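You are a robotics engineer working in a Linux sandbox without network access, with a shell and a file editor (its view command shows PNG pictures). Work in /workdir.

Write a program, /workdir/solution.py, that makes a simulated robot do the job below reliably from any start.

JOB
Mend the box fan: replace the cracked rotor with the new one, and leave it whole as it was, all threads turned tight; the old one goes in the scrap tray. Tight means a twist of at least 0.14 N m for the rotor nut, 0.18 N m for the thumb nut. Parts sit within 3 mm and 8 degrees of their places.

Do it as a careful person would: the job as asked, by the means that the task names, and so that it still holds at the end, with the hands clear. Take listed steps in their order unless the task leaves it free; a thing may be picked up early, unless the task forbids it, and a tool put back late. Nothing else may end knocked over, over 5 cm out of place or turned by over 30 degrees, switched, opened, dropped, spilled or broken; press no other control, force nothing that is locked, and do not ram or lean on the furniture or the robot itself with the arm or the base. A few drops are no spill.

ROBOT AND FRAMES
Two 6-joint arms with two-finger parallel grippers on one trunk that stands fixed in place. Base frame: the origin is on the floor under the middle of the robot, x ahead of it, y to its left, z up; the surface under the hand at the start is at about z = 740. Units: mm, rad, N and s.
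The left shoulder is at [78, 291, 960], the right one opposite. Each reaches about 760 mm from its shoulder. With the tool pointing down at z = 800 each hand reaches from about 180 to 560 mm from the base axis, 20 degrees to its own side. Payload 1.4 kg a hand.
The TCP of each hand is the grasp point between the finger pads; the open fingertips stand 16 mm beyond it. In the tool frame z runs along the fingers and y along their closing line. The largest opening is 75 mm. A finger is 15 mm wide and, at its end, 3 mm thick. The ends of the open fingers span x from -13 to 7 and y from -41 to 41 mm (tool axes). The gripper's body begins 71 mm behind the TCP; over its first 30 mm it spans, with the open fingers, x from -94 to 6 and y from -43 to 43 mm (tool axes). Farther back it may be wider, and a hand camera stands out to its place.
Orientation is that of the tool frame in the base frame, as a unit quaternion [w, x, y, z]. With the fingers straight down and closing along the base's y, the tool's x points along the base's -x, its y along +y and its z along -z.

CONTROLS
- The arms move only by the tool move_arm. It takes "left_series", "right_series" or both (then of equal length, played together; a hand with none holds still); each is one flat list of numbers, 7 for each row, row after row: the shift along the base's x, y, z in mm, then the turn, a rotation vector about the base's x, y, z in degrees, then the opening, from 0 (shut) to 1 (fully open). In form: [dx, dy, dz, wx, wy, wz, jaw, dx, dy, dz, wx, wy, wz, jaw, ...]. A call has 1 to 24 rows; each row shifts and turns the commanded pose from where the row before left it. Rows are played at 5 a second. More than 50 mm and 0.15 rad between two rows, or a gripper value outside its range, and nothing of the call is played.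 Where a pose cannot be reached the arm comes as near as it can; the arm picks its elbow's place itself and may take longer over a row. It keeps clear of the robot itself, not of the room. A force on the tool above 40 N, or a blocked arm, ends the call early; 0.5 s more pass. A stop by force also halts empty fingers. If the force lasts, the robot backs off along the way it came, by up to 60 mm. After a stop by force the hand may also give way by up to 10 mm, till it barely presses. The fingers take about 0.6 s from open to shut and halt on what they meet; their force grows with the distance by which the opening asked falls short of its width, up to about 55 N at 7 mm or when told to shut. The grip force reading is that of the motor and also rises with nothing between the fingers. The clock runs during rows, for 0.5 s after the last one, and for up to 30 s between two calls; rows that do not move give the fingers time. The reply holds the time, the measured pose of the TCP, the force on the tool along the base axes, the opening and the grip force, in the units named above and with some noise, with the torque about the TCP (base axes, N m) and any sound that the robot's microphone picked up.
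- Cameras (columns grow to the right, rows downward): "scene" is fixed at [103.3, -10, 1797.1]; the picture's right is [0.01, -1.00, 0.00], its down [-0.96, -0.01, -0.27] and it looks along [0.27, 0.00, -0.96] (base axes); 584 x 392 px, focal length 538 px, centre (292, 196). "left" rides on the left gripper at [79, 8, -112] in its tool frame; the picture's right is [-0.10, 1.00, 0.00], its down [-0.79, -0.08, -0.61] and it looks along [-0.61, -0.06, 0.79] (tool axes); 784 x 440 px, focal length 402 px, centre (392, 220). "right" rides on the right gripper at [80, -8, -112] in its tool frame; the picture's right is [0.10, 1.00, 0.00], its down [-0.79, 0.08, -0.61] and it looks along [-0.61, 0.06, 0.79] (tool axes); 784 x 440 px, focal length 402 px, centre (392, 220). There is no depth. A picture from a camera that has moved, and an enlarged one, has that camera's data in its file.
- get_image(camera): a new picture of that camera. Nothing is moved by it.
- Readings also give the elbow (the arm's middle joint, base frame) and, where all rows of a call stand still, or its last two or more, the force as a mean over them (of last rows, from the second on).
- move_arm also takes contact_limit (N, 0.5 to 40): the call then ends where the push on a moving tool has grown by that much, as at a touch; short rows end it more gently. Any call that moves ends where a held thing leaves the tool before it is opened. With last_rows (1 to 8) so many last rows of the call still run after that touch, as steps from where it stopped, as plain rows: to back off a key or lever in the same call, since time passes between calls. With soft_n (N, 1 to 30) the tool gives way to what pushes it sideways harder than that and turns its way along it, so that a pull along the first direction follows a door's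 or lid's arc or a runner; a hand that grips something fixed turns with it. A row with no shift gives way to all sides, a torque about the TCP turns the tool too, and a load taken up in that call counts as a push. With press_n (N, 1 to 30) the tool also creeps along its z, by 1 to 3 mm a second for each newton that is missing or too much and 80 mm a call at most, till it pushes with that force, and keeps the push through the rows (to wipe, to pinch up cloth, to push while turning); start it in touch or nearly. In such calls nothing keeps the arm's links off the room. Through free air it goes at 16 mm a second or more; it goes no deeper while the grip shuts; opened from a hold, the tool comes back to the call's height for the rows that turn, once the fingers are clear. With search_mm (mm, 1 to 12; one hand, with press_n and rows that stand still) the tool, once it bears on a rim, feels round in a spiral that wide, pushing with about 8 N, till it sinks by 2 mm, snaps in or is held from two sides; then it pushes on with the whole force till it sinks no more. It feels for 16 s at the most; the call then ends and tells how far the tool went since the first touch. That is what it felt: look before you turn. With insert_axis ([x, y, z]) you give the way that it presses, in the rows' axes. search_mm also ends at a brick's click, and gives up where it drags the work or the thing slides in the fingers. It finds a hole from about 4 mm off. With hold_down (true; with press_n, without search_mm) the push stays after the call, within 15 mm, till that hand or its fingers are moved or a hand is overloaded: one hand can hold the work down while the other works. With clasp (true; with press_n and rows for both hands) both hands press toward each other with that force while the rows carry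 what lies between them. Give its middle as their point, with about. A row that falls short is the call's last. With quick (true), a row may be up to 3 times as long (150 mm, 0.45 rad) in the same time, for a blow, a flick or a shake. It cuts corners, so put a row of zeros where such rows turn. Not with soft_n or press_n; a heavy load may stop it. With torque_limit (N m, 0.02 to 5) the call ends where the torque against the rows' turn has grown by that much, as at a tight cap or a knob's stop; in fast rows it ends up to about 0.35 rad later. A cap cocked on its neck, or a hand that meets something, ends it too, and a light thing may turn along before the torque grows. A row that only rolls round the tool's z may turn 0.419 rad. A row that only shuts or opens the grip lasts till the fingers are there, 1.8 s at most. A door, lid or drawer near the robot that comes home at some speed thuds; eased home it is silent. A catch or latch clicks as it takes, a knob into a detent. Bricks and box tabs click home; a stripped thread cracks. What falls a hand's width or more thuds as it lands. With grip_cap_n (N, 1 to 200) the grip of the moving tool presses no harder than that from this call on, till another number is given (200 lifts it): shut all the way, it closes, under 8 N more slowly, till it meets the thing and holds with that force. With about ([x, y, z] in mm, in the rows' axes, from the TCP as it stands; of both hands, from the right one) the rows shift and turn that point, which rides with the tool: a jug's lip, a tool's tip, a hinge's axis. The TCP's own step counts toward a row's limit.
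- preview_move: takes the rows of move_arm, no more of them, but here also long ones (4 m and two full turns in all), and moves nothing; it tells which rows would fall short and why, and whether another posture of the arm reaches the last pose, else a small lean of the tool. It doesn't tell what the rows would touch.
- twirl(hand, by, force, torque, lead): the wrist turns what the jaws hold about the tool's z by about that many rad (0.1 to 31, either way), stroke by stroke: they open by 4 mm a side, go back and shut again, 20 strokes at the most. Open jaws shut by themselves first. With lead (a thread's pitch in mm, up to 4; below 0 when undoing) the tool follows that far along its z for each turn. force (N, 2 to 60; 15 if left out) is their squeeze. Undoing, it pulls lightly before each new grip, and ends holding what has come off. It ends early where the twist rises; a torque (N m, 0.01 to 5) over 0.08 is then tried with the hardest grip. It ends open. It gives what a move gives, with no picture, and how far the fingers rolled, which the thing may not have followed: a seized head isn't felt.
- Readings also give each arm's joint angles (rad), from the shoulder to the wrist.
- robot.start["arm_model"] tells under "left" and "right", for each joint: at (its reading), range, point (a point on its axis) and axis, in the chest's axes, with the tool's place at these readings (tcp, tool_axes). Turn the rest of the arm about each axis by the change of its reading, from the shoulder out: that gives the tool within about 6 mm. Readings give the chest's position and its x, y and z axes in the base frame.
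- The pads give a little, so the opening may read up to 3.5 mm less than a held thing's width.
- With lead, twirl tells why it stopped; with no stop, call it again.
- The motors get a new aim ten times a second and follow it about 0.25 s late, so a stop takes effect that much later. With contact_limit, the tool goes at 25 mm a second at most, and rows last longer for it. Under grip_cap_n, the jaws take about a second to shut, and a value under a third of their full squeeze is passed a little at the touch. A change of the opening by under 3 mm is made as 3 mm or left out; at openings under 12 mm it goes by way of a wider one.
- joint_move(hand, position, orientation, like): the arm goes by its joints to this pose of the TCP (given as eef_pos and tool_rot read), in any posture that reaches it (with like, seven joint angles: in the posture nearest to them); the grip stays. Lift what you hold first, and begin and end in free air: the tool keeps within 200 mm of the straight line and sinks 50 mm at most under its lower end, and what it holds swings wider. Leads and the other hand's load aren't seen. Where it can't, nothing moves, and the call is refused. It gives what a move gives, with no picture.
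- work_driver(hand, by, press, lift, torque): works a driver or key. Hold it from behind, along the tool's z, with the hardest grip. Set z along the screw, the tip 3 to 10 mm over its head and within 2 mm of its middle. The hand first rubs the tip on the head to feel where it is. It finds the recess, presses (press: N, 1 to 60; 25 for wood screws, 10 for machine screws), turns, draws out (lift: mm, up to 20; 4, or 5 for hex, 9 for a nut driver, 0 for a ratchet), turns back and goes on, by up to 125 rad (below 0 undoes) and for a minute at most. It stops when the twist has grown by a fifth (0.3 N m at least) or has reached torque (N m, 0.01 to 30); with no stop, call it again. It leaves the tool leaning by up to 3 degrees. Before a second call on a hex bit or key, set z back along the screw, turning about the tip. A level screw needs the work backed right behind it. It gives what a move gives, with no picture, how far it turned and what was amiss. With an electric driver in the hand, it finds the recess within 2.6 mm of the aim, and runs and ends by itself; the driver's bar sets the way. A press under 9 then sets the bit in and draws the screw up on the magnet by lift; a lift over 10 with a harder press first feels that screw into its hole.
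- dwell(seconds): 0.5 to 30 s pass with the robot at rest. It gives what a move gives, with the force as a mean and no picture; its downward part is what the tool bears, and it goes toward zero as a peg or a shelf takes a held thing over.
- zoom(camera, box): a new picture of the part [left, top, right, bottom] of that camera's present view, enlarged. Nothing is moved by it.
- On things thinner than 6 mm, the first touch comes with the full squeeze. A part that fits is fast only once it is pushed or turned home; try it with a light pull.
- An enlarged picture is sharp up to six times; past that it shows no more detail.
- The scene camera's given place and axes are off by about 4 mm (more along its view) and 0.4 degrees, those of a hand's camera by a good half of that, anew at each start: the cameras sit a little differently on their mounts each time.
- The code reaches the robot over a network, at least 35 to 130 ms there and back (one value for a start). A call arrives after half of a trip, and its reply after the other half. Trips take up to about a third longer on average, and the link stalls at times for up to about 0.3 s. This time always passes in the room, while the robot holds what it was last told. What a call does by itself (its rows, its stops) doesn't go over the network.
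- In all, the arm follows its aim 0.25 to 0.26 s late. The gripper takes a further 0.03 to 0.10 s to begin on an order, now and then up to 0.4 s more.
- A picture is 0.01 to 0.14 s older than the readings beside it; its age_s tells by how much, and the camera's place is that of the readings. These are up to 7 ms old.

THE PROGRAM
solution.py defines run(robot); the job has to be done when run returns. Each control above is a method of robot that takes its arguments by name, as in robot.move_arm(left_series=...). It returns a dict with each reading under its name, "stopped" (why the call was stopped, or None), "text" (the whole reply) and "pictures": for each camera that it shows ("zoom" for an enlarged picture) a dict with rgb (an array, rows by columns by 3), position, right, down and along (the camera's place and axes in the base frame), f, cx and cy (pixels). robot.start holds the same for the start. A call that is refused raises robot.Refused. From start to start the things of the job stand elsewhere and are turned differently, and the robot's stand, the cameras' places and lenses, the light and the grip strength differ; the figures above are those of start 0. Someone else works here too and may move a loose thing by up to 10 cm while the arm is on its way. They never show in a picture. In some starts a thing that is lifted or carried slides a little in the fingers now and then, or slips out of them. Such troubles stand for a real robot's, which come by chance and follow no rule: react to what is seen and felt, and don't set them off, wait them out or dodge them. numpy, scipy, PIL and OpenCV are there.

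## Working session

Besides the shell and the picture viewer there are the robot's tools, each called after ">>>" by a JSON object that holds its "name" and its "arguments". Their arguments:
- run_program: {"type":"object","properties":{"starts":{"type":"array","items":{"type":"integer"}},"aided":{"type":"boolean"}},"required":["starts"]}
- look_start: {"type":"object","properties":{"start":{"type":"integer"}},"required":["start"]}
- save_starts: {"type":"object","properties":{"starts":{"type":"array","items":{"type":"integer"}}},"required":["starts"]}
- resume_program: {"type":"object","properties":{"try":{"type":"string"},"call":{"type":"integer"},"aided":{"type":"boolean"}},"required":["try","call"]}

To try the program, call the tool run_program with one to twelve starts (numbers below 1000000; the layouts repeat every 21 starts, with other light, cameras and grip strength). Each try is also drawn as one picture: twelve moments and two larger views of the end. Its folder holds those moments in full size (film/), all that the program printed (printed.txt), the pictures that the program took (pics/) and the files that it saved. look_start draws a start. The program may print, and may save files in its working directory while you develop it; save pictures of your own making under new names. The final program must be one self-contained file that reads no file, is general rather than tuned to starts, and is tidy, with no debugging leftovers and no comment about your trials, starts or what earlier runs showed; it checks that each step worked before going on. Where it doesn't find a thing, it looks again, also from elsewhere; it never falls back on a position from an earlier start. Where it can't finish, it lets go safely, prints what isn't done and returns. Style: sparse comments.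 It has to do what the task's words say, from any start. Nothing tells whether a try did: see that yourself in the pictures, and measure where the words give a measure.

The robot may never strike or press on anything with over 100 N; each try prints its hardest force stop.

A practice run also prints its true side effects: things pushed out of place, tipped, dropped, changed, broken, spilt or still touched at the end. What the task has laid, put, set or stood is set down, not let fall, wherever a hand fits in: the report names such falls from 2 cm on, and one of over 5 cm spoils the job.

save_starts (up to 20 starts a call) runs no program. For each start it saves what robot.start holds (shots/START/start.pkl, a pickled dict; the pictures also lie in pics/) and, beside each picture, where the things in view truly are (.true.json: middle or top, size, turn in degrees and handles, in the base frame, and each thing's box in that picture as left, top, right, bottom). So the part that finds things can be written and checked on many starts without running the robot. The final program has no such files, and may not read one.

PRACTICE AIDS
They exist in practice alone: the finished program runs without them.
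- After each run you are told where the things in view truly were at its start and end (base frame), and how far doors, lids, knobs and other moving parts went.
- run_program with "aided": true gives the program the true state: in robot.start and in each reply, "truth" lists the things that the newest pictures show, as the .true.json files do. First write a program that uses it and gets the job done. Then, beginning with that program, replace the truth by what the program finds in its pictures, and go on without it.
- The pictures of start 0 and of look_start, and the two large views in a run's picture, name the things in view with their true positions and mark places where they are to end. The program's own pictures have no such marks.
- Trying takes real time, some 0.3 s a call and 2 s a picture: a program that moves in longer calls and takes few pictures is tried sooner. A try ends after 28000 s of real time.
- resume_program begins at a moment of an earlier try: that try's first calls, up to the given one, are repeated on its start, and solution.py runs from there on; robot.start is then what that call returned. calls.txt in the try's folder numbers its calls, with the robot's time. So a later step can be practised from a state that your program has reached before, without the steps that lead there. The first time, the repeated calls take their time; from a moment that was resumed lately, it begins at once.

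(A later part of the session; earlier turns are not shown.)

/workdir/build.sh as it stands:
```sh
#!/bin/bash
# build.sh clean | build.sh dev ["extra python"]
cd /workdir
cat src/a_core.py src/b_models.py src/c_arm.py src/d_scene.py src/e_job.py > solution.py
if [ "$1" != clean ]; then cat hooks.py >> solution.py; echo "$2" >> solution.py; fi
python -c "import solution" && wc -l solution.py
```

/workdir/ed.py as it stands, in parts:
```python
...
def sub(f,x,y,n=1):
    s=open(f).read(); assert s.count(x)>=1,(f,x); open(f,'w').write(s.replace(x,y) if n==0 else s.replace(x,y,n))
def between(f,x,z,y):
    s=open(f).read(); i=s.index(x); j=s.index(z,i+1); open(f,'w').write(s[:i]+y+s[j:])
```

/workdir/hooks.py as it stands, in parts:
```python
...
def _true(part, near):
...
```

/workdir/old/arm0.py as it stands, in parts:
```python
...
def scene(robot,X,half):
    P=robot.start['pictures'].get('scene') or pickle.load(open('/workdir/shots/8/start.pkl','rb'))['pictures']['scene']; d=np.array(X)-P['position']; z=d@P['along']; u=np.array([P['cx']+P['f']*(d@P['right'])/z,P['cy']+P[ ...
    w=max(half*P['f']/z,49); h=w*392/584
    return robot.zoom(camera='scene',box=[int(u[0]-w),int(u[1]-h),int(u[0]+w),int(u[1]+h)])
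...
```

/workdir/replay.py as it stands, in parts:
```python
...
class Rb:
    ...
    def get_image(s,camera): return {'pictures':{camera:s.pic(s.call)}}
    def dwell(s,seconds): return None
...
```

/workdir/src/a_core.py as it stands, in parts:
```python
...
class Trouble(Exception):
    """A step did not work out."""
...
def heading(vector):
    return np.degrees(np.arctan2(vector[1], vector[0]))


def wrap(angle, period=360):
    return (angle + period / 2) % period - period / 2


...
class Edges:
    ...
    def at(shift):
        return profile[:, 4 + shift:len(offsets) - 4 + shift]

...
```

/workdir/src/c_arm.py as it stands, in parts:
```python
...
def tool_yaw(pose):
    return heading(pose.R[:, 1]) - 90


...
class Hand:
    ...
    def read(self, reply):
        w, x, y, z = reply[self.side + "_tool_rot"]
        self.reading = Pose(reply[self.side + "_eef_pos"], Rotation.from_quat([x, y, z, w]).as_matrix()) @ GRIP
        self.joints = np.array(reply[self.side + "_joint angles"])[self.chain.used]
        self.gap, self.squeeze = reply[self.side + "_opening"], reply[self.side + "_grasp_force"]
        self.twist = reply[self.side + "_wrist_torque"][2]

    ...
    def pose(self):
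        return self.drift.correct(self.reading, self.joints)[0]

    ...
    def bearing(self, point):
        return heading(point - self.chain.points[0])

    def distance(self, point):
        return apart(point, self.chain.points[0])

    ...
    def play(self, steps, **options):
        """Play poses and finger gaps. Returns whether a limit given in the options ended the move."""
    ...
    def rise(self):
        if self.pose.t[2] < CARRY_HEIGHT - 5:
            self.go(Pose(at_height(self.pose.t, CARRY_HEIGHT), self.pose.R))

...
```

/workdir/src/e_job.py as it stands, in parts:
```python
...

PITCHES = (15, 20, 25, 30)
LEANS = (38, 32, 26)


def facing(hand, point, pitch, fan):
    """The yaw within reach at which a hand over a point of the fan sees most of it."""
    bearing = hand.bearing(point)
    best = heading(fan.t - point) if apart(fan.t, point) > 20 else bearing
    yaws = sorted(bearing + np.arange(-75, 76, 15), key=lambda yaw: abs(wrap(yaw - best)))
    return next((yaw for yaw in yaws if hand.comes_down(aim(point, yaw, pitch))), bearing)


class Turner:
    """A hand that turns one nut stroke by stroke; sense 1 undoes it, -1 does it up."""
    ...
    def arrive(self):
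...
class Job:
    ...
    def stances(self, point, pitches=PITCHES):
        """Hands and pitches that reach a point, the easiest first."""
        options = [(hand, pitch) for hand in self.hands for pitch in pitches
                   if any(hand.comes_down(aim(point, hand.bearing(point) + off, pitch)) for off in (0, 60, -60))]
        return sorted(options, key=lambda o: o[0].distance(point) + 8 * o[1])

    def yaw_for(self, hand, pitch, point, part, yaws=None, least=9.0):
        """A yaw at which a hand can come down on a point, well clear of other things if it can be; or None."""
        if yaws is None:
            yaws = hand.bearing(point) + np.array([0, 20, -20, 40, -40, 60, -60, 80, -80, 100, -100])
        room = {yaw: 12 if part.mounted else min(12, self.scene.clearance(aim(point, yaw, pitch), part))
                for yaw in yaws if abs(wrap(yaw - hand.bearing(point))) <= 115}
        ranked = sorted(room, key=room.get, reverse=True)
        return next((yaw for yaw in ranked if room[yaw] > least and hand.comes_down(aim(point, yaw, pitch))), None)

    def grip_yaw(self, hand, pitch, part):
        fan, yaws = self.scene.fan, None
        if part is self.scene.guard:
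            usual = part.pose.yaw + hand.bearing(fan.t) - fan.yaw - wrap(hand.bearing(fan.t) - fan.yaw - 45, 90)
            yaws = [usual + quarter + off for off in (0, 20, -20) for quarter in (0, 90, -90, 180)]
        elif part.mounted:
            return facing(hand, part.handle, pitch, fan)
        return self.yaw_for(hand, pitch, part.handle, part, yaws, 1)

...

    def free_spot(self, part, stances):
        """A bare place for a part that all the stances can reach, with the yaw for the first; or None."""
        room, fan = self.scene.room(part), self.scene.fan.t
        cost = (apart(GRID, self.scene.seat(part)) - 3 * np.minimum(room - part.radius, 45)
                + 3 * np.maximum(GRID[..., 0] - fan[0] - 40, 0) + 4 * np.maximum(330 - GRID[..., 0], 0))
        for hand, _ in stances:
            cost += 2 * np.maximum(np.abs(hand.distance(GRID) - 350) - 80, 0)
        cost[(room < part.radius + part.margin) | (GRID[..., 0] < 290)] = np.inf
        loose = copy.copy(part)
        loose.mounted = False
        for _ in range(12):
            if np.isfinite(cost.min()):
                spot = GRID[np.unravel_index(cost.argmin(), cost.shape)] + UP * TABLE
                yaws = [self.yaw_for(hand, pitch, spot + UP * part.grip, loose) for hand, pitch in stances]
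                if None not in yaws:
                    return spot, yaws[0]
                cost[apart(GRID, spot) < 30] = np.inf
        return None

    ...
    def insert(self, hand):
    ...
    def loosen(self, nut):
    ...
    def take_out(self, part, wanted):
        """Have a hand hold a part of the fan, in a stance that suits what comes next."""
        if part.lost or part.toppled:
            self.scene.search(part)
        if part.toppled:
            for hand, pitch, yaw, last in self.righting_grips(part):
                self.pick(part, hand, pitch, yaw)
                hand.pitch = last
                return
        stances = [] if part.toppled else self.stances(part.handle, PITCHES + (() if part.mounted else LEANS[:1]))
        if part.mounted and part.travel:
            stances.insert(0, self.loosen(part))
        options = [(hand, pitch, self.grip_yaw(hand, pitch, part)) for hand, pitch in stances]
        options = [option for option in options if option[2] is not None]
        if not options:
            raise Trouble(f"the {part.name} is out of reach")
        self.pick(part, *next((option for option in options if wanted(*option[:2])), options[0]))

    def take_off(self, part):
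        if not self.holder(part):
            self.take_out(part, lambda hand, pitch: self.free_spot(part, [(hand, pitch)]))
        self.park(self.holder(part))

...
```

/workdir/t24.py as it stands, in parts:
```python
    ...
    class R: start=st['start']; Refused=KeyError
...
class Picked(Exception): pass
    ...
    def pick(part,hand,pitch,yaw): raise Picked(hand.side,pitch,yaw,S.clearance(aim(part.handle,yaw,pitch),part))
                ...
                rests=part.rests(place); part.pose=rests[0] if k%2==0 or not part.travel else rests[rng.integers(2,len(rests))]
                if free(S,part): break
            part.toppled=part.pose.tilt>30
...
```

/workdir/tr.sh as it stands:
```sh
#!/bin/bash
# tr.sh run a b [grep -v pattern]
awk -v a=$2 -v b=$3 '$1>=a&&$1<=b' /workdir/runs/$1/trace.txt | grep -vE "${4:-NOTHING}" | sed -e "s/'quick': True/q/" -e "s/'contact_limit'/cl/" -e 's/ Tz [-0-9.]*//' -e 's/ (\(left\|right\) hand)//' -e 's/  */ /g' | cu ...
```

```bash
cd /workdir && python - <<'EOF'
from ed import *
between(e,'    def grip_yaw(self','    def free_spot(self','''    def grip_yaw(self, hand, pitch, part, least):
        fan, yaws = self.scene.fan, None
        if part is self.scene.guard:
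            usual = part.pose.yaw + hand.bearing(fan.t) - fan.yaw - wrap(hand.bearing(fan.t) - fan.yaw - 45, 90)
            yaws = [usual + quarter + off for off in (0, 20, -20) for quarter in (0, 90, -90, 180)]
        elif part.mounted:
            return facing(hand, part.handle, pitch, fan)
        elif part.toppled and part.pose.tilt < 150:
            head = heading(part.pose.R[:, 2])
            yaws = [head + quarter + off for off in (0, 15, -15, 30, -30) for quarter in (90, -90, 180, 0)]
        return self.yaw_for(hand, pitch, part.handle, part, yaws, least)

    def righting_grip(self, nut):
        """Hand, pitch, yaw and final pitch that bring a toppled nut nearer to upright; or None."""
        tilt, hands = nut.pose.tilt, sorted(self.hands, key=lambda hand: hand.distance(nut.handle))
        head = heading(nut.pose.R[:, 2]) + (np.array([0, 10, -10]) if tilt < 150 else np.arange(0, 360, 30))
        for lean, hand, side in itertools.product(LEANS, hands, (-1, 1)):
            yaw = self.yaw_for(hand, side * lean, nut.handle, nut, head + 90 + 90 * side, 2)
            last = -side * min(LEANS[0], tilt - lean)
            if yaw is not None and self.free_spot(nut, [(hand, last)]):
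                return hand, side * lean, yaw, last
        return None

''')
between(e,'        if part.toppled:\n            for hand, pitch, yaw, last','    def take_off(self','''        if part.toppled and (grip := self.righting_grip(part)):
            hand, pitch, yaw, last = grip
            self.pick(part, hand, pitch, yaw)
            hand.pitch = last
            return
        stances = self.stances(part.handle, PITCHES if part.mounted else TABLE_PITCHES)
        if part.mounted and part.travel:
            stances.insert(0, self.loosen(part))
        for least in (1, -2, -6):
            options = [(hand, pitch, self.grip_yaw(hand, pitch, part, least)) for hand, pitch in stances]
            if options := [option for option in options if option[2] is not None]:
                self.pick(part, *next((option for option in options if wanted(*option[:2])), options[0]))
                return
        raise Trouble(f"the {part.name} is out of reach")

''')
sub(e,'''PITCHES = (15, 20, 25, 30)
''','''PITCHES = (15, 20, 25, 30)
TABLE_PITCHES = (*PITCHES, 4, 38)
''')
sub(e,"o[0].distance(point) + 8 * o[1])","o[0].distance(point) + 8 * abs(o[1] - PITCHES[0]))")
sub(e,"np.array([0, 20, -20, 40, -40, 60, -60, 80, -80, 100, -100])","np.array(sorted(range(-105, 106, 15), key=abs))")
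EOF
cat ed.py; sed -i 's/if free(S,part): break/if free(S,part) and (k==0 and not part.travel or S.room(part)[np.unravel_index(apart(GRID,part.pose(UP*part.height\/2)).argmin(),GRID.shape[:2])]<part.radius+14 or rng.random()<0.003): break/' t24.py
export OMP_NUM_THREADS=1; (python t24.py 1 030_start14 030_start33 030_start55 030_start29 030_start31 030_start18 > /tmp/a.txt &  python t24.py 2 030_start9 030_start12 030_start19 030_start20 030_start24 029_start6 > /tmp/b.txt; wait); cat /tmp/a.txt /tmp/b.txt
```

```text
c='src/c_arm.py'; d='src/d_scene.py'; e='src/e_job.py'; b='src/b_models.py'; a='src/a_core.py'; h='hooks.py'
def sub(f,x,y,n=1):
    s=open(f).read(); assert s.count(x)>=1,(f,x); open(f,'w').write(s.replace(x,y) if n==0 else s.replace(x,y,n))
def between(f,x,z,y):
    s=open(f).read(); i=s.index(x); j=s.index(z,i+1); open(f,'w').write(s[:i]+y+s[j:])
('thumb nut', np.False_) 72 none 0 neg []
('thumb nut', np.True_) 72 none 0 neg [-6.]
('guard', np.False_) 36 none 0 neg []
('rotor nut', np.False_) 18 none 0 neg [-0.5]
('rotor nut', np.True_) 18 none 0 neg [-1.4]
('new rotor', np.False_) 36 none 0 neg []
('thumb nut', np.False_) 72 none 0 neg []
('thumb nut', np.True_) 72 none 0 neg [-0.3  0.6 -0.4]
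('guard', np.False_) 36 none 0 neg []
('rotor nut', np.False_) 18 none 0 neg []
('rotor nut', np.True_) 18 none 0 neg []
('new rotor', np.False_) 36 none 0 neg []
```

```bash
cd /workdir && ls runs/030_start12/state_* runs/030_start54/state_* | tr '\n' ' '; ./build.sh dev 'RESUME=("030_start12",798)'
```

```text
runs/030_start12/state_0.pkl runs/030_start12/state_149.pkl runs/030_start12/state_206.pkl runs/030_start12/state_262.pkl runs/030_start12/state_290.pkl runs/030_start12/state_348.pkl runs/030_start12/state_36.pkl runs/030_start12/state_388.pkl runs/030_start12/state_436.pkl runs/030_start12/state_508.pkl runs/030_start12/state_550.pkl runs/030_start12/state_622.pkl runs/030_start12/state_702.pkl runs/030_start12/state_771.pkl runs/030_start12/state_781.pkl runs/030_start12/state_798.pkl runs/030_start12/state_812.pkl runs/030_start12/state_825.pkl runs/030_start12/state_837.pkl runs/030_start12/state_847.pkl runs/030_start12/state_93.pkl runs/030_start54/state_0.pkl runs/030_start54/state_147.pkl runs/030_start54/state_204.pkl runs/030_start54/state_261.pkl runs/030_start54/state_289.pkl runs/030_start54/state_344.pkl runs/030_start54/state_36.pkl runs/030_start54/state_380.pkl runs/030_start54/state_411.pkl runs/030_start54/state_420.pkl runs/030_start54/state_470.pkl runs/030_start54/state_520.pkl runs/030_start54/state_568.pkl runs/030_start54/state_616.pkl runs/030_start54/state_662.pkl runs/030_start54/state_92.pkl 1815 solution.py
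```

>>> {"name": "resume_program", "arguments": {"try": "030_start12", "call": 798, "aided": true}}

```text
start 12: the program ran to its end; ended at 1517 s after 186 calls; force stops 0; side effects: none; picture: runs/031_start12/film.png
truly, at the start (base frame, mm): new rotor middle [367.0, 334.0, 751.0], turned 116.0 degrees; wire guard middle [358.0, 110.0, 807.0], turned -90.0 degrees; rotor nut middle [358.0, 110.0, 792.0], turned -90.0 degrees; thumb nut middle [301.0, 167.0, 813.0], turned -90.0 degrees; thumb nut middle [415.0, 167.0, 813.0], turned -90.0 degrees; thumb nut middle [301.0, 53.0, 813.0], turned -90.0 degrees; thumb nut middle [415.0, 53.0, 813.0], turned -90.0 degrees; cracked rotor middle [358.0, 110.0, 773.0], turned -90.0 degrees; scrap tray top [418.0, -190.0, 744.0], turned -90.0 degrees; box fan case middle [358.0, 110.0, 781.0], turned -90.0 degrees; scrap tray middle [418.0, -190.0, 757.0], turned -90.0 degrees; box fan leaflet middle [662.0, 3.0, 873.0], turned -89.0 degrees
truly, at the end (base frame, mm): new rotor middle [358.0, 110.0, 773.0], turned 78.0 degrees; wire guard middle [357.0, 110.0, 807.0], turned -90.0 degrees; rotor nut middle [357.0, 109.0, 792.0], turned -76.0 degrees; thumb nut middle [300.0, 166.0, 813.0], turned -111.0 degrees; thumb nut middle [414.0, 166.0, 813.0], turned -112.0 degrees; thumb nut middle [301.0, 52.0, 813.0], turned -158.0 degrees; thumb nut middle [415.0, 52.0, 813.0], turned 22.0 degrees; cracked rotor middle [417.0, -191.0, 755.0], turned -124.0 degrees; scrap tray top [418.0, -190.0, 744.0], turned -90.0 degrees; scrap tray middle [418.0, -190.0, 757.0], turned -90.0 degrees; box fan case middle [357.0, 109.0, 781.0], turned -90.0 degrees
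  [call 866, t 1348, step 14] Trouble: a pose is out of reach
The fan is mended.
calls 984 t 1517.4 real 1464
```

```bash
cd /workdir && W=260 ./tr.sh 031_start12 798 915 'mv |look '; W=330 ./tr.sh 031_start12 858 870 'zzzz'
```

```text
 798 0.0 ==== step 14 put_on thumb nut real 1110
 798 0.0 >> put_on thumb nut
 798 0.0 >> search thumb nut
 798 0.0 >> examine [ 55.2 -201. 13.5]
 808 1269.6 examine True thumb nut at [ 46. -194.9 13.2] yaw 153.7 tilt 90.0 | est-true [-2.2 0.4 0.2] yaw 61.0 tilt 90 head -23
 808 1269.6 >> pick thumb nut right 4 96.9
 811 1282.9 follow True 39/47 39/47 thumb nut at [ 48.2 -194.5 13.3] yaw -31.4 tilt 89.9 | est-true [0.1 0.8 0.3] yaw 61.0 tilt 90
 814 1285.0 follow True 35/40 34/39 thumb nut at [ 48.4 -195.6 13.7] yaw -28.2 tilt 89.9 | est-true [ 0.3 -0.1 0.7] yaw 61.0 tilt 90
 817 1287.8 follow True 28/33 27/32 thumb nut at [ 48. -196.1 13.5] yaw -25.8 tilt 89.8 | est-true [-0.1 -0.5 0.5] yaw 61.0 tilt 90
 823 1292.5 inspect False 6/35 4/34 8/35 hold [ 0. 0. -2.] [-26.7 -50.7] thumb nut at [ 49.3 -196. 35.9] yaw -63.9 tilt 89.9 | est-true [-2.7 -4.4 1.9] yaw 102.0 tilt 91
 823 1292.5 >> park right 
 827 1298.1 inspect False 7/34 4/33 8/35 hold [ 0. 0. -2.] [-26.7 -50.7] thumb nut at [ 27. -138.6 68.8] yaw -156.7 tilt 89.9 | est-true [-4.8 2.5 1.8] yaw 30.0 tilt 91
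 827 1298.1 >> set_down right [402.5 -40. 740. ] 22.2
 830 1300.3 inspect False 6/34 4/33 8/35 hold [ 0. 0. -2.] [-26.7 -50.7] thumb nut at [ 22.9 -140.8 25.3] yaw 58.5 tilt 90.3 | est-true [-6. 2.4 2.2] yaw 30.0 tilt 91
 833 1304.9 let go thumb nut [ 23.9 -139.7 1.8]
 833 1304.9 >> search thumb nut
 833 1304.9 >> examine [ 23.9 -139.7 11.8]
 843 1314.3 examine True thumb nut at [ 22.3 -141.4 12.4] yaw -70.2 tilt 89.9 | est-true [ 0.6 2.2 -0.6] yaw 19.0 tilt 90 head -66
 843 1314.3 >> pick thumb nut right 32 114.3
 846 1325.5 follow True 54/67 55/67 thumb nut at [ 22.8 -141.9 12.9] yaw -68.0 tilt 89.9 | est-true [ 1.1 1.7 -0.1] yaw 19.0 tilt 90
 849 1327.5 follow True 54/60 54/60 thumb nut at [ 22.7 -142.5 12.9] yaw -63.8 tilt 89.9 | est-true [ 0.9 1.1 -0.1] yaw 19.0 tilt 90
 853 1332.0 follow True 45/66 45/66 thumb nut at [ 20.9 -140.1 12.8] yaw -62.2 tilt 89.9 | est-true [-0.6 3.5 -0.2] yaw 19.0 tilt 90
 858 1336.7 inspect True 18/33 18/33 19/32 hold [-0.3 0. -2.2] [-57.3 -0.7] thumb nut at [ 21. -141.7 34.5] yaw -105.3 tilt 89.8 | est-true [ 0.4 1.9 -0.4] yaw 19.0 tilt 90
 858 1336.7 >> park right 
 862 1343.2 inspect True 30/32 hold [-2.1 0. -0.1] [-19.5 -1.1] thumb nut at [ -56.8 -178. 58.2] yaw -39.7 tilt 20.0 | est-true [-0. -0.1 0.6] yaw -22.0 tilt 20
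 862 1343.2 >> set_down right [330. -72.5 740. ] 145.1
 865 1345.2 inspect True 29/32 hold [-2.1 -0. 0.2] [-19.5 -0.7] thumb nut at [ -56.8 -178. 14.7] yaw -39.9 tilt 19.9 | est-true [-0.1 -0.1 1.1] yaw -23.0 tilt 20
 866 1347.5 !! TROUBLE a pose is out of reach
 866 1347.5 >> recover
 870 1351.4 >> put_on thumb nut
 870 1351.4 >> park right 
 873 1353.7 inspect True 32/32 hold [-2. -0. 0.6] [-19. -0.9] thumb nut at [ -55.7 -177.7 57.9] yaw -39.9 tilt 19.4 | est-true [-0.1 0.2 1.3] yaw -23.0 tilt 20
 873 1353.7 >> set_down right [330. -72.5 740. ] 145.1
 876 1355.7 inspect True 32/32 hold [-1.9 -0. 1. ] [-18.9 -0.5] thumb nut at [ -56.2 -177. 14.2] yaw -39.6 tilt 19.3 | est-true [-0.6 -0.1 1.7] yaw -22.0 tilt 20
 878 1359.2 let go thumb nut [ -56.5 -177.4 3.2]
 878 1359.2 >> search thumb nut
 878 1359.2 >> examine [ -56.5 -177.4 13.2]
 889 1368.6 examine True thumb nut at [ -55.4 -174.5 -0.3] yaw -5.1 tilt 0.0 | est-true [ 0.6 2.5 -0.3] yaw -28.0 tilt 0 head -104
 889 1368.6 >> pick thumb nut right 15 40.8
 892 1380.0 follow True 50/63 50/63 thumb nut at [ -55.6 -175.6 0.1] yaw -5.1 tilt 0.0 | est-true [0.4 1.4 0.1] yaw -28.0 tilt 0
 895 1382.0 follow True 55/67 55/67 thumb nut at [ -55.5 -176.5 0.3] yaw -5.1 tilt 0.1 | est-true [0.5 0.4 0.3] yaw -28.0 tilt 0
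 899 1385.8 follow True 59/70 59/70 thumb nut at [ -55.9 -176.3 0.7] yaw -5.1 tilt 0.0 | est-true [0.1 0.7 0.7] yaw -28.0 tilt 0
 905 1391.1 inspect True 35/35 hold [ 0.3 -0. 0.3] [-0.4 -0. ] thumb nut at [ -55.1 -176.6 26. ] yaw -5.1 tilt 0.4 | est-true [-0.1 0.4 1. ] yaw -28.0 tilt 0
 905 1391.1 >> insert right
 909 1395.8 inspect True 30/35 hold [ 0.5 -0. 0.1] [-0.3 -0.2] thumb nut at [ 55.6 -57.9 108.5] yaw 73.0 tilt 0.3 | est-true [-0.4 1.1 -0.5] yaw 50.0 tilt 1
 912 1398.1 inspect True 30/35 hold [0.6 0. 0. ] [-0.3 -0. ] thumb nut at [ 55.8 -56.5 78.9] yaw 73.3 tilt 0.3 | est-true [-0.2 1.4 -0.1] yaw 51.0 tilt 1
 858 1336.7 look r at [ 25.7 -154.6 36.7] yaw -245 True 109/146 105/148 101/140 innov [ 0.9 -0.7 -0.3] [-0. -0. 0.1]
 858 1336.7 inspect True 18/33 18/33 19/32 hold [-0.3 0. -2.2] [-57.3 -0.7] thumb nut at [ 21. -141.7 34.5] yaw -105.3 tilt 89.8 | est-true [ 0.4 1.9 -0.4] yaw 19.0 tilt 90
 858 1336.7 >> park right 
 859 1339.2 mv r 2 [-1.2 -1. 82.9 -0. 0.2 0. ] jaw 16 F [-5.1 -2.4 0.1] gap 23.7 47.7 
 860 1342.2 mv r 12 [-86.8 -13.9 -49. -56.6 -40.6 29.6] jaw 16 {'quick': False} F [-1. -0.4 1.6] gap 23.7 48.2 
 862 1343.2 look r at [ -54.6 -179.5 71.4] yaw -215 True 51/55 innov [ 0.8 -0.2 0.3] [ 0. -0.1 0.1]
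 862 1343.2 inspect True 30/32 hold [-2.1 0. -0.1] [-19.5 -1.1] thumb nut at [ -56.8 -178. 58.2] yaw -39.7 tilt 20.0 | est-true [-0. -0.1 0.6] yaw -22.0 tilt 20
 862 1343.2 >> set_down right [330. -72.5 740. ] 145.1
 863 1344.2 mv r 1 [ -0.1 0.7 -43.7 0.1 -0.2 -0.1] jaw 16 F [ 0. 2.4 -0.5] gap 23.7 48.0 
 865 1345.2 look r at [ -54.6 -179.6 27.6] yaw -215 False 21/21 innov [-0. -0.5 -0.4] [ 0. 0.1 -0. ]
 865 1345.2 inspect True 29/32 hold [-2.1 -0. 0.2] [-19.5 -0.7] thumb nut at [ -56.8 -178. 14.7] yaw -39.9 tilt 19.9 | est-true [-0.1 -0.1 1.1] yaw -23.0 tilt 20
 866 1347.5 mv r 8 [ 0.5 0.9 -22. -0.2 -0.3 0.1] jaw 16 {cl: 10.0} F [-1.4 -1.2 2.7] gap 23.7 48.7 ["right hand out of reach, approached as far as the arm can: row 8 (row 8: the arm would meet the robot's body; short by 3.0 mm and 0.0 rad)"]
 866 1347.5 !! TROUBLE a pose is out of reach
 866 1347.5 >> recover
 867 1348.3 mv l 1 [0. 0. 0. 0. 0. 0.] jaw 55 F [-0.4 -0.5 0.7] gap 54.9 0.0 
 868 1349.5 mv l 2 [ 0.1 -0.2 0.7 0. -0. 0. ] jaw 65 F [-0.9 -0.5 -2. ] gap 65.0 0.0 
 869 1350.2 mv r 1 [0. 0. 0. 0. 0. 0.] jaw 16 F [-1.5 -1.8 2.8] gap 23.7 47.9 
 870 1351.4 mv r 3 [ -0.2 -0.8 105.8 -0.1 0. -0. ] jaw 16 F [-1.1 -3.1 0.1] gap 23.7 48.4 
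 870 1351.4 >> put_on thumb nut
 870 1351.4 >> park right 
```

```bash
cd /workdir && cat t10.py; python t10.py $(cd runs; ls -d 030_*) 2>&1 | tail -40; grep -h TROUBLE runs/030_*/trace.txt | sed 's/.*TROUBLE//' | sort | uniq -c
```

```text
import re,glob,sys
import numpy as np
for f in sorted(glob.glob('runs/%s*/trace.txt'%(sys.argv[1] if len(sys.argv)>1 else '02[1-9]'))):
    last=None
    for l in open(f):
        if '>> pick' in l: last=None
        m=re.search(r'inspect (\w+) .*hold \[(.*?)\] \[(.*?)\] (.*?) at .*?(est-true.*)?$',l)
        if m:
            h=np.array(m.group(2).split()+m.group(3).split(),float)
            if m.group(1)=='False' or (last is not None and (np.abs(h-last)[:3].max()>1.2 or np.abs(h-last)[3:].max()>2.5)): print(f[5:17],l[:12],m.group(1),m.group(4),last,h,m.group(5))
            last=h
030_start12/  375  647.1  True cracked rotor [0.4 0.1 0.4 0.4 0.1] [ 0.1  0.2  0.8 14.9  0.4] est-true [-0.5  0.7  1.6] yaw -123.0 tilt 15
030_start12/  378  650.0  True cracked rotor [ 0.1  0.2  0.8 14.9  0.4] [-0.   0.2  0.8  0.4 -0.3] est-true [-0.4  0.1  1.7] yaw -124.0 tilt 0
      1  the rotor nut is not where it was
      5  the rotor nut is nowhere to be seen
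      1  the thumb nut is not where it was
      5  the thumb nut is out of reach
```

View /workdir/runs/030_start19/film.png

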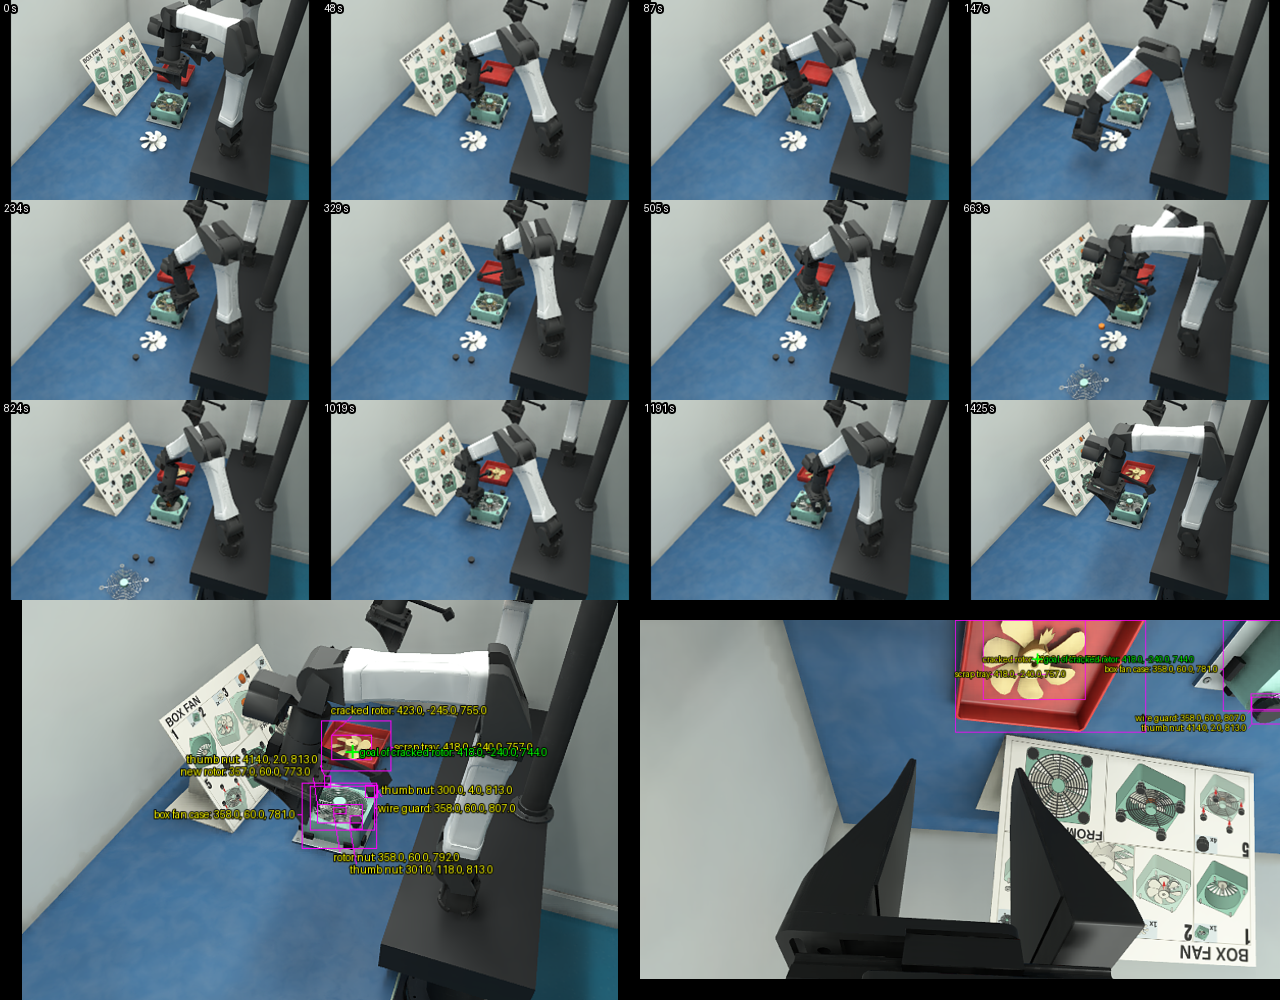

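```bash
cd /workdir; for s in 19 20; do grep -n "torque_limit\|gauge\|>> tighten" runs/030_start$s/trace.txt | tail -22 | cut -c1-330; done
```

```text
762: 706 1161.5   gauge 0.48 count 0.00 47/61 true (array([-56., -58.,  73.]), -145.0, 0)
763: 707 1163.7    mv l 12 [  0.8   0.8  -0.4  -1.2  -0.2 -35.9] jaw 20 {'quick': True, 'torque_limit': 0.32} F [-1.1  0.2 -0.9] Tz -0.03 gap 23.8 31.5 ['stopped in row 4 (left hand): the torque grew by the amount asked; the commanded pose is now the measured one']
796: 734 1191.2 >> tighten thumb nut
806: 747 1204.9   gauge 6.26 count 6.00 71/71 true (array([-57.,  58.,  79.]), -84.0, 0)
810: 751 1217.7   gauge 5.03 count 4.82 68/70 true (array([-57.,  57.,  78.]), -146.0, 0)
815: 756 1236.1   gauge 3.33 count 3.06 60/70 true (array([-57.,  57.,  76.]), -60.0, 0)
820: 761 1254.6   gauge 1.39 count 1.29 55/70 true (array([-58.,  57.,  74.]), 26.0, 0)
822: 763 1266.2    mv l 24 [   5.3    3.6   -0.8   -6.9   -1.9 -211.8] jaw 20 {'quick': True, 'torque_limit': 0.32} F [ 3.7 -3.4  3.1] Tz 0.07 gap 23.8 31.4 
825: 766 1270.6   gauge 0.33 count 0.11 58/70 true (array([-58.,  57.,  73.]), -36.0, 0)
826: 767 1274.4    mv l 24 [   5.2    3.6   -0.    -6.8   -2.  -211.7] jaw 20 {'quick': True, 'torque_limit': 0.32} F [ 0.7 -1.2  0.1] Tz -0.09 gap 23.8 31.7 ['stopped in row 10 (left hand): the torque grew by the amount asked; the commanded pose is now the measured one']
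829: 770 1277.5   gauge 0.22 count 0.00 57/69 true (array([-57.,  57.,  73.]), -112.0, 0)
830: 771 1281.2    mv l 12 [  0.1   1.4  -0.5  -1.3  -0.4 -36.5] jaw 20 {'quick': True, 'torque_limit': 0.32} F [ 0.2  0.5 -0.1] Tz -0.03 gap 23.8 29.7 ['stopped in row 7 (left hand): the torque grew by the amount asked; the commanded pose is now the measured one']
875: 810 1319.9 >> tighten thumb nut
887: 825 1339.2   gauge 6.15 count 6.00 71/71 true (array([ 57., -57.,  79.]), -39.0, 0)
891: 829 1352.4   gauge 4.92 count 4.82 70/72 true (array([ 57., -57.,  78.]), -101.0, 0)
896: 834 1370.6   gauge 3.28 count 3.06 60/72 true (array([ 56., -57.,  76.]), -13.0, 0)
901: 839 1389.2   gauge 1.36 count 1.29 60/72 true (array([ 57., -58.,  74.]), 74.0, 0)
903: 841 1400.9    mv l 24 [   5.9    3.8   -0.9   -6.7   -2.1 -211.6] jaw 20 {'quick': True, 'torque_limit': 0.32} F [-6.5  6.3 -0.2] Tz 0.12 gap 24.1 31.6 
906: 844 1405.3   gauge 0.23 count 0.11 69/72 true (array([ 57., -58.,  73.]), 12.0, 0)
907: 845 1409.1    mv l 24 [   6.3    3.7   -0.3   -6.7   -2.2 -211.8] jaw 20 {'quick': True, 'torque_limit': 0.32} F [-2.7  3.1 -0.7] Tz -0.16 gap 24.1 31.6 ['stopped in row 10 (left hand): the torque grew by the amount asked; the commanded pose is now the measured one']
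910: 848 1412.3   gauge 0.43 count 0.00 68/71 true (array([ 57., -57.,  73.]), -65.0, 0)
911: 849 1415.7    mv l 12 [ -0.4   2.1  -0.8  -1.   -0.3 -35.8] jaw 20 {'quick': True, 'torque_limit': 0.32} F [-0.6  1.7 -0.3] Tz -0.05 gap 24.1 31.3 ['stopped in row 6 (left hand): the torque grew by the amount asked; the commanded pose is now the measured one']
850: 791 1247.8   gauge 1.54 count 1.29 62/70 true (array([-56.,  58.,  74.]), 37.0, 0)
852: 793 1259.3    mv l 24 [   1.6    7.9   -0.9   12.8   -1.5 -211.7] jaw 20 {'quick': True, 'torque_limit': 0.32} F [-4.   1.2 -0.3] Tz 0.04 gap 24.1 31.9 
855: 796 1263.5   gauge 0.42 count 0.11 68/70 true (array([-57.,  58.,  73.]), -26.0, 0)
856: 797 1267.0    mv l 24 [   0.9    7.7   -0.7   12.6   -1.4 -211.6] jaw 20 {'quick': True, 'torque_limit': 0.32} F [-2.5  1.9 -0.7] Tz -0.12 gap 24.2 31.2 ['stopped in row 10 (left hand): the torque grew by the amount asked; the commanded pose is now the measured one']
859: 800 1269.9   gauge -0.13 count 0.00 65/70 true (array([-57.,  57.,  73.]), -100.0, 0)
860: 801 1271.8    mv l 12 [ -1.9  -0.3   0.7   2.   -0.4 -35.3] jaw 20 {'quick': True, 'torque_limit': 0.32} F [-2.   2.7 -0.8] Tz -0.06 gap 23.9 31.1 ['stopped in row 4 (left hand): the torque grew by the amount asked; the commanded pose is now the measured one']
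928: 863 1327.3 >> tighten thumb nut
940: 878 1341.1   gauge 6.42 count 6.00 67/74 true (array([ 57., -57.,  79.]), 159.0, 0)
944: 882 1350.2   gauge 5.82 count 5.36 72/74 true (array([ 57., -58.,  78.]), -70.0, 0)
949: 887 1363.5   gauge 4.77 count 4.39 71/74 true (array([ 57., -57.,  77.]), -55.0, 0)
954: 892 1376.9   gauge 3.83 count 3.42 69/72 true (array([ 57., -57.,  76.]), -40.0, 0)
959: 897 1390.2   gauge 2.81 count 2.46 67/74 true (array([ 57., -57.,  75.]), -24.0, 0)
964: 902 1403.5   gauge 1.77 count 1.49 56/73 true (array([ 57., -57.,  74.]), -9.0, 0)
967: 905 1415.3    mv r 14 [  -4.6    7.3   -0.8   -4.3   -1.5 -115.8] jaw 20 {'quick': True, 'torque_limit': 0.32} F [-3.2 -2.7  0.7] Tz 0.02 gap 24.1 30.6 
970: 908 1418.8   gauge 0.92 count 0.52 71/74 true (array([ 57., -57.,  74.]), 5.0, 0)
971: 909 1422.6    mv r 14 [  -4.5    6.7   -0.7   -4.4   -1.5 -115.9] jaw 20 {'quick': True, 'torque_limit': 0.32} F [-2.4 -1.4  1.6] Tz 0.04 gap 24.0 31.3 
974: 912 1426.0   gauge 0.68 count 0.20 73/74 true (array([ 57., -57.,  73.]), -111.0, 0)
975: 913 1430.6    mv r 14 [  -5.     7.5   -0.3   -4.3   -1.5 -115.8] jaw 20 {'quick': True, 'torque_limit': 0.32} F [2.3 2.1 1.9] Tz 0.17 gap 23.9 31.1 
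978: 916 1434.0   gauge 0.23 count 0.00 65/70 true (array([ 56., -58.,  73.]), 136.0, 0)
979: 917 1435.7    mv r 14 [  -5.6    7.3   -0.1   -4.3   -1.6 -116.2] jaw 20 {'quick': True, 'torque_limit': 0.32} F [-7.1 -1.3  0.3] Tz -0.17 gap 24.1 30.9 ['stopped in row 4 (right hand): the torque grew by the amount asked; the commanded pose is now the measured one']
982: 920 1438.0   gauge 0.34 count 0.00 67/70 true (array([ 58., -56.,  73.]), 134.0, 0)
983: 921 1439.8    mv r 12 [ -1.2   2.3  -1.6  -1.1  -0.7 -34.9] jaw 20 {'quick': True, 'torque_limit': 0.32} F [-3.6 -1.6 -0.2] Tz -0.09 gap 24.1 31.2 ['stopped in row 4 (right hand): the torque grew by the amount asked; the commanded pose is now the measured one']
```

```bash
cd /workdir && cat > /tmp/x.py <<'EOF'
RESUME=("030_start12",798)
def _probe(self, part):
    for k in (0,2):
        nut=self.scene.thumb_nuts[k]
        T=Turner(self.scene,nut,-1); mid=(T.start+T.end)/2; T.start=mid; T.arrive(); hand=T.hand
        hand.play([nut.width-7]*3)
        def rep(tag):
            r=hand.robot.dwell(seconds=0.5); hand.read(r); tz=r[hand.side+'_wrist_torque'][2]
            hand.robot.get_image(camera=hand.side); t=_true(nut,nut.seat)
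            print(k,tag,'cmd %.1f'%(tool_yaw(hand.command)),'read %.1f'%tool_yaw(hand.reading),'Tz',tz,'true',t and t[1],'F',r[hand.side+'_wrist_force'])
            return tz
        rep('start'); y=mid
        for i in range(10):
            y-=1.5; hand.play([T.at(y)])
            if rep('tighten')>0.5: break
        for i in range(28):
            y+=1.5 if i<16 else 3; hand.play([T.at(y)]); rep('undo')
        hand.play([hand.pose,T.open]); hand.rise()
Job.put_on=_probe
EOF
./build.sh dev "$(cat /tmp/x.py)"
```

```text
1833 solution.py
```

>>> {"name": "resume_program", "arguments": {"try": "030_start12", "call": 798, "aided": true}}

```text
start 12: the program ran to its end; ended at 1451 s after 272 calls; force stops 0; side effects: none; picture: runs/032_start12/film.png
truly, at the start (base frame, mm): new rotor middle [367.0, 334.0, 751.0], turned 116.0 degrees; wire guard middle [358.0, 110.0, 807.0], turned -90.0 degrees; rotor nut middle [358.0, 110.0, 792.0], turned -90.0 degrees; thumb nut middle [301.0, 167.0, 813.0], turned -90.0 degrees; thumb nut middle [415.0, 167.0, 813.0], turned -90.0 degrees; thumb nut middle [301.0, 53.0, 813.0], turned -90.0 degrees; thumb nut middle [415.0, 53.0, 813.0], turned -90.0 degrees; cracked rotor middle [358.0, 110.0, 773.0], turned -90.0 degrees; scrap tray top [418.0, -190.0, 744.0], turned -90.0 degrees; box fan case middle [358.0, 110.0, 781.0], turned -90.0 degrees; scrap tray middle [418.0, -190.0, 757.0], turned -90.0 degrees; box fan leaflet middle [662.0, 3.0, 873.0], turned -89.0 degrees
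truly, at the end (base frame, mm): new rotor middle [358.0, 110.0, 773.0], turned 79.0 degrees; wire guard middle [358.0, 110.0, 807.0], turned -89.0 degrees; rotor nut middle [358.0, 110.0, 792.0], turned -75.0 degrees; thumb nut middle [300.0, 166.0, 813.0], turned -111.0 degrees; thumb nut middle [414.0, 168.0, 813.0], turned -66.0 degrees; thumb nut middle [302.0, 52.0, 813.0], turned -111.0 degrees; thumb nut middle [416.0, -89.0, 753.0], turned 61.0 degrees; cracked rotor middle [417.0, -191.0, 755.0], turned -124.0 degrees; scrap tray top [418.0, -190.0, 744.0], turned -90.0 degrees; scrap tray middle [418.0, -190.0, 757.0], turned -90.0 degrees; box fan case middle [358.0, 110.0, 781.0], turned -89.0 degrees
ten cmd -49.5 read -47.4 Tz 0.29 true -160.0 F [2.1, -2.1, 2.0]
2 tighten cmd -51.0 read -48.7 Tz 0.32 true -161.0 F [-2.7, 2.2, -0.6]
2 tighten cmd -52.5 read -50.1 Tz 0.38 true -162.0 F [-2.4, 2.2, 0.7]
2 tighten cmd -53.9 read -51.4 Tz 0.37 true -163.0 F [1.6, -1.3, 2.6]
2 tighten cmd -55.4 read -53.1 Tz 0.35 true -165.0 F [0.1, -0.4, 1.0]
2 tighten cmd -56.9 read -54.5 Tz 0.36 true -166.0 F [1.6, -2.4, 2.3]
2 tighten cmd -58.4 read -55.9 Tz 0.36 true -167.0 F [1.9, -1.6, 1.4]
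2 tighten cmd -59.9 read -57.1 Tz 0.44 true -167.0 F [0.0, -0.2, 2.0]
2 undo cmd -58.4 read -57.3 Tz 0.12 true -168.0 F [2.0, -2.5, 2.3]
2 undo cmd -56.9 read -57.1 Tz -0.03 true -168.0 F [2.2, -1.5, 2.8]
2 undo cmd -55.4 read -56.3 Tz -0.12 true -167.0 F [0.0, 2.1, 3.0]
2 undo cmd -53.9 read -55.7 Tz -0.24 true -166.0 F [3.1, -1.4, 2.9]
2 undo cmd -52.5 read -54.5 Tz -0.41 true -165.0 F [3.7, -0.9, 0.7]
2 undo cmd -51.0 read -53.2 Tz -0.35 true -164.0 F [2.8, -2.9, 2.4]
2 undo cmd -49.5 read -51.6 Tz -0.33 true -163.0 F [2.8, -1.3, 0.5]
2 undo cmd -48.0 read -49.9 Tz -0.29 true -161.0 F [-0.8, 2.7, -0.1]
2 undo cmd -46.5 read -48.4 Tz -0.29 true -159.0 F [-1.5, 2.1, -0.1]
2 undo cmd -45.0 read -46.8 Tz -0.3 true -158.0 F [3.4, -2.5, 0.5]
2 undo cmd -43.5 read -45.4 Tz -0.26 true -156.0 F [1.0, -2.5, 0.0]
2 undo cmd -42.0 read -43.5 Tz -0.26 true -155.0 F [-0.6, 1.6, 0.2]
2 undo cmd -40.5 read -42.0 Tz -0.23 true -153.0 F [2.9, -2.5, -0.7]
2 undo cmd -39.0 read -40.3 Tz -0.21 true -151.0 F [0.5, 1.8, 2.2]
2 undo cmd -37.5 read -39.1 Tz -0.21 true -150.0 F [1.9, -1.3, 2.6]
2 undo cmd -36.0 read -37.4 Tz -0.19 true -149.0 F [1.0, 0.2, 2.3]
2 undo cmd -33.0 read -34.1 Tz -0.13 true -145.0 F [-1.5, 2.2, 0.6]
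2 undo cmd -30.0 read -31.2 Tz -0.16 true -142.0 F [0.8, -0.8, 1.6]
2 undo cmd -26.9 read -28.1 Tz -0.12 true -139.0 F [1.8, -1.3, 0.7]
2 undo cmd -23.9 read -24.8 Tz -0.12 true -136.0 F [2.4, -1.7, 2.3]
2 undo cmd -20.9 read -21.9 Tz -0.08 true -133.0 F [2.9, -2.8, 1.0]
2 undo cmd -17.9 read -18.3 Tz -0.1 true -129.0 F [0.8, -0.4, 0.9]
2 undo cmd -14.9 read -15.4 Tz -0.03 true -127.0 F [0.6, -1.1, -0.8]
2 undo cmd -11.9 read -12.5 Tz -0.07 true -124.0 F [2.5, -2.6, -0.6]
2 undo cmd -8.9 read -9.2 Tz -0.03 true -120.0 F [1.2, -2.0, -0.1]
2 undo cmd -5.9 read -6.1 Tz -0.04 true -117.0 F [1.2, -1.6, 0.2]
2 undo cmd -2.9 read -3.1 Tz -0.05 true -114.0 F [-0.4, 2.9, -0.1]
2 undo cmd 0.1 read -0.1 Tz -0.05 true -111.0 F [2.5, -0.7, -0.4]
The fan is mended.
calls 1070 t 1451.3 real 422
```

```bash
cd /workdir && cut -d F -f1 runs/032_start12/printed.txt | head -56
```

```text
0 start cmd -20.1 read -20.1 Tz -0.02 true -112.0 
0 tighten cmd -21.6 read -20.5 Tz 0.12 true -112.0 
0 tighten cmd -23.1 read -21.3 Tz 0.26 true -113.0 
0 tighten cmd -24.6 read -22.3 Tz 0.35 true -114.0 
0 tighten cmd -26.1 read -23.7 Tz 0.37 true -115.0 
0 tighten cmd -27.6 read -25.1 Tz 0.38 true -117.0 
0 tighten cmd -29.1 read -26.4 Tz 0.34 true -118.0 
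0 tighten cmd -30.6 read -27.7 Tz 0.4 true -119.0 
0 tighten cmd -32.1 read -29.2 Tz 0.43 true -120.0 
0 tighten cmd -33.6 read -30.8 Tz 0.42 true -121.0 
0 tighten cmd -35.1 read -32.1 Tz 0.46 true -122.0 
0 undo cmd -33.6 read -32.2 Tz 0.25 true -123.0 
0 undo cmd -32.1 read -32.1 Tz 0.04 true -123.0 
0 undo cmd -30.6 read -31.5 Tz -0.1 true -122.0 
0 undo cmd -29.1 read -30.7 Tz -0.26 true -121.0 
0 undo cmd -27.6 read -29.6 Tz -0.29 true -120.0 
0 undo cmd -26.1 read -28.3 Tz -0.36 true -119.0 
0 undo cmd -24.6 read -27.0 Tz -0.35 true -118.0 
0 undo cmd -23.1 read -25.3 Tz -0.32 true -116.0 
0 undo cmd -21.6 read -23.7 Tz -0.33 true -114.0 
0 undo cmd -20.1 read -22.0 Tz -0.32 true -113.0 
0 undo cmd -18.6 read -20.4 Tz -0.29 true -111.0 
0 undo cmd -17.1 read -19.1 Tz -0.3 true -110.0 
0 undo cmd -15.6 read -17.2 Tz -0.26 true -108.0 
0 undo cmd -14.1 read -15.7 Tz -0.2 true -107.0 
0 undo cmd -12.6 read -14.1 Tz -0.24 true -105.0 
0 undo cmd -11.1 read -12.6 Tz -0.19 true -104.0 
0 undo cmd -8.1 read -9.4 Tz -0.18 true -100.0 
0 undo cmd -5.1 read -6.6 Tz -0.17 true -97.0 
0 undo cmd -2.1 read -3.1 Tz -0.15 true -94.0 
0 undo cmd 0.9 read 0.0 Tz -0.17 true -91.0 
0 undo cmd 3.9 read 2.8 Tz -0.09 true -88.0 
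0 undo cmd 6.9 read 6.0 Tz -0.12 true -85.0 
0 undo cmd 9.9 read 9.3 Tz -0.12 true -82.0 
0 undo cmd 13.0 read 12.3 Tz -0.1 true -79.0 
0 undo cmd 16.0 read 15.2 Tz -0.04 true -76.0 
0 undo cmd 19.0 read 18.7 Tz -0.06 true -72.0 
0 undo cmd 22.0 read 21.5 Tz -0.07 true -69.0 
0 undo cmd 25.0 read 24.6 Tz -0.06 true -66.0 
2 start cmd -45.0 read -45.0 Tz -0.01 true -158.0 
2 tighten cmd -46.5 read -45.4 Tz 0.13 true -158.0 
2 tighten cmd -48.0 read -46.4 Tz 0.26 true -159.0 
2 tighten cmd -49.5 read -47.4 Tz 0.29 true -160.0 
2 tighten cmd -51.0 read -48.7 Tz 0.32 true -161.0 
2 tighten cmd -52.5 read -50.1 Tz 0.38 true -162.0 
2 tighten cmd -53.9 read -51.4 Tz 0.37 true -163.0 
2 tighten cmd -55.4 read -53.1 Tz 0.35 true -165.0 
2 tighten cmd -56.9 read -54.5 Tz 0.36 true -166.0 
2 tighten cmd -58.4 read -55.9 Tz 0.36 true -167.0 
2 tighten cmd -59.9 read -57.1 Tz 0.44 true -167.0 
2 undo cmd -58.4 read -57.3 Tz 0.12 true -168.0 
2 undo cmd -56.9 read -57.1 Tz -0.03 true -168.0 
2 undo cmd -55.4 read -56.3 Tz -0.12 true -167.0 
2 undo cmd -53.9 read -55.7 Tz -0.24 true -166.0 
2 undo cmd -52.5 read -54.5 Tz -0.41 true -165.0 
2 undo cmd -51.0 read -53.2 Tz -0.35 true -164.0 
```

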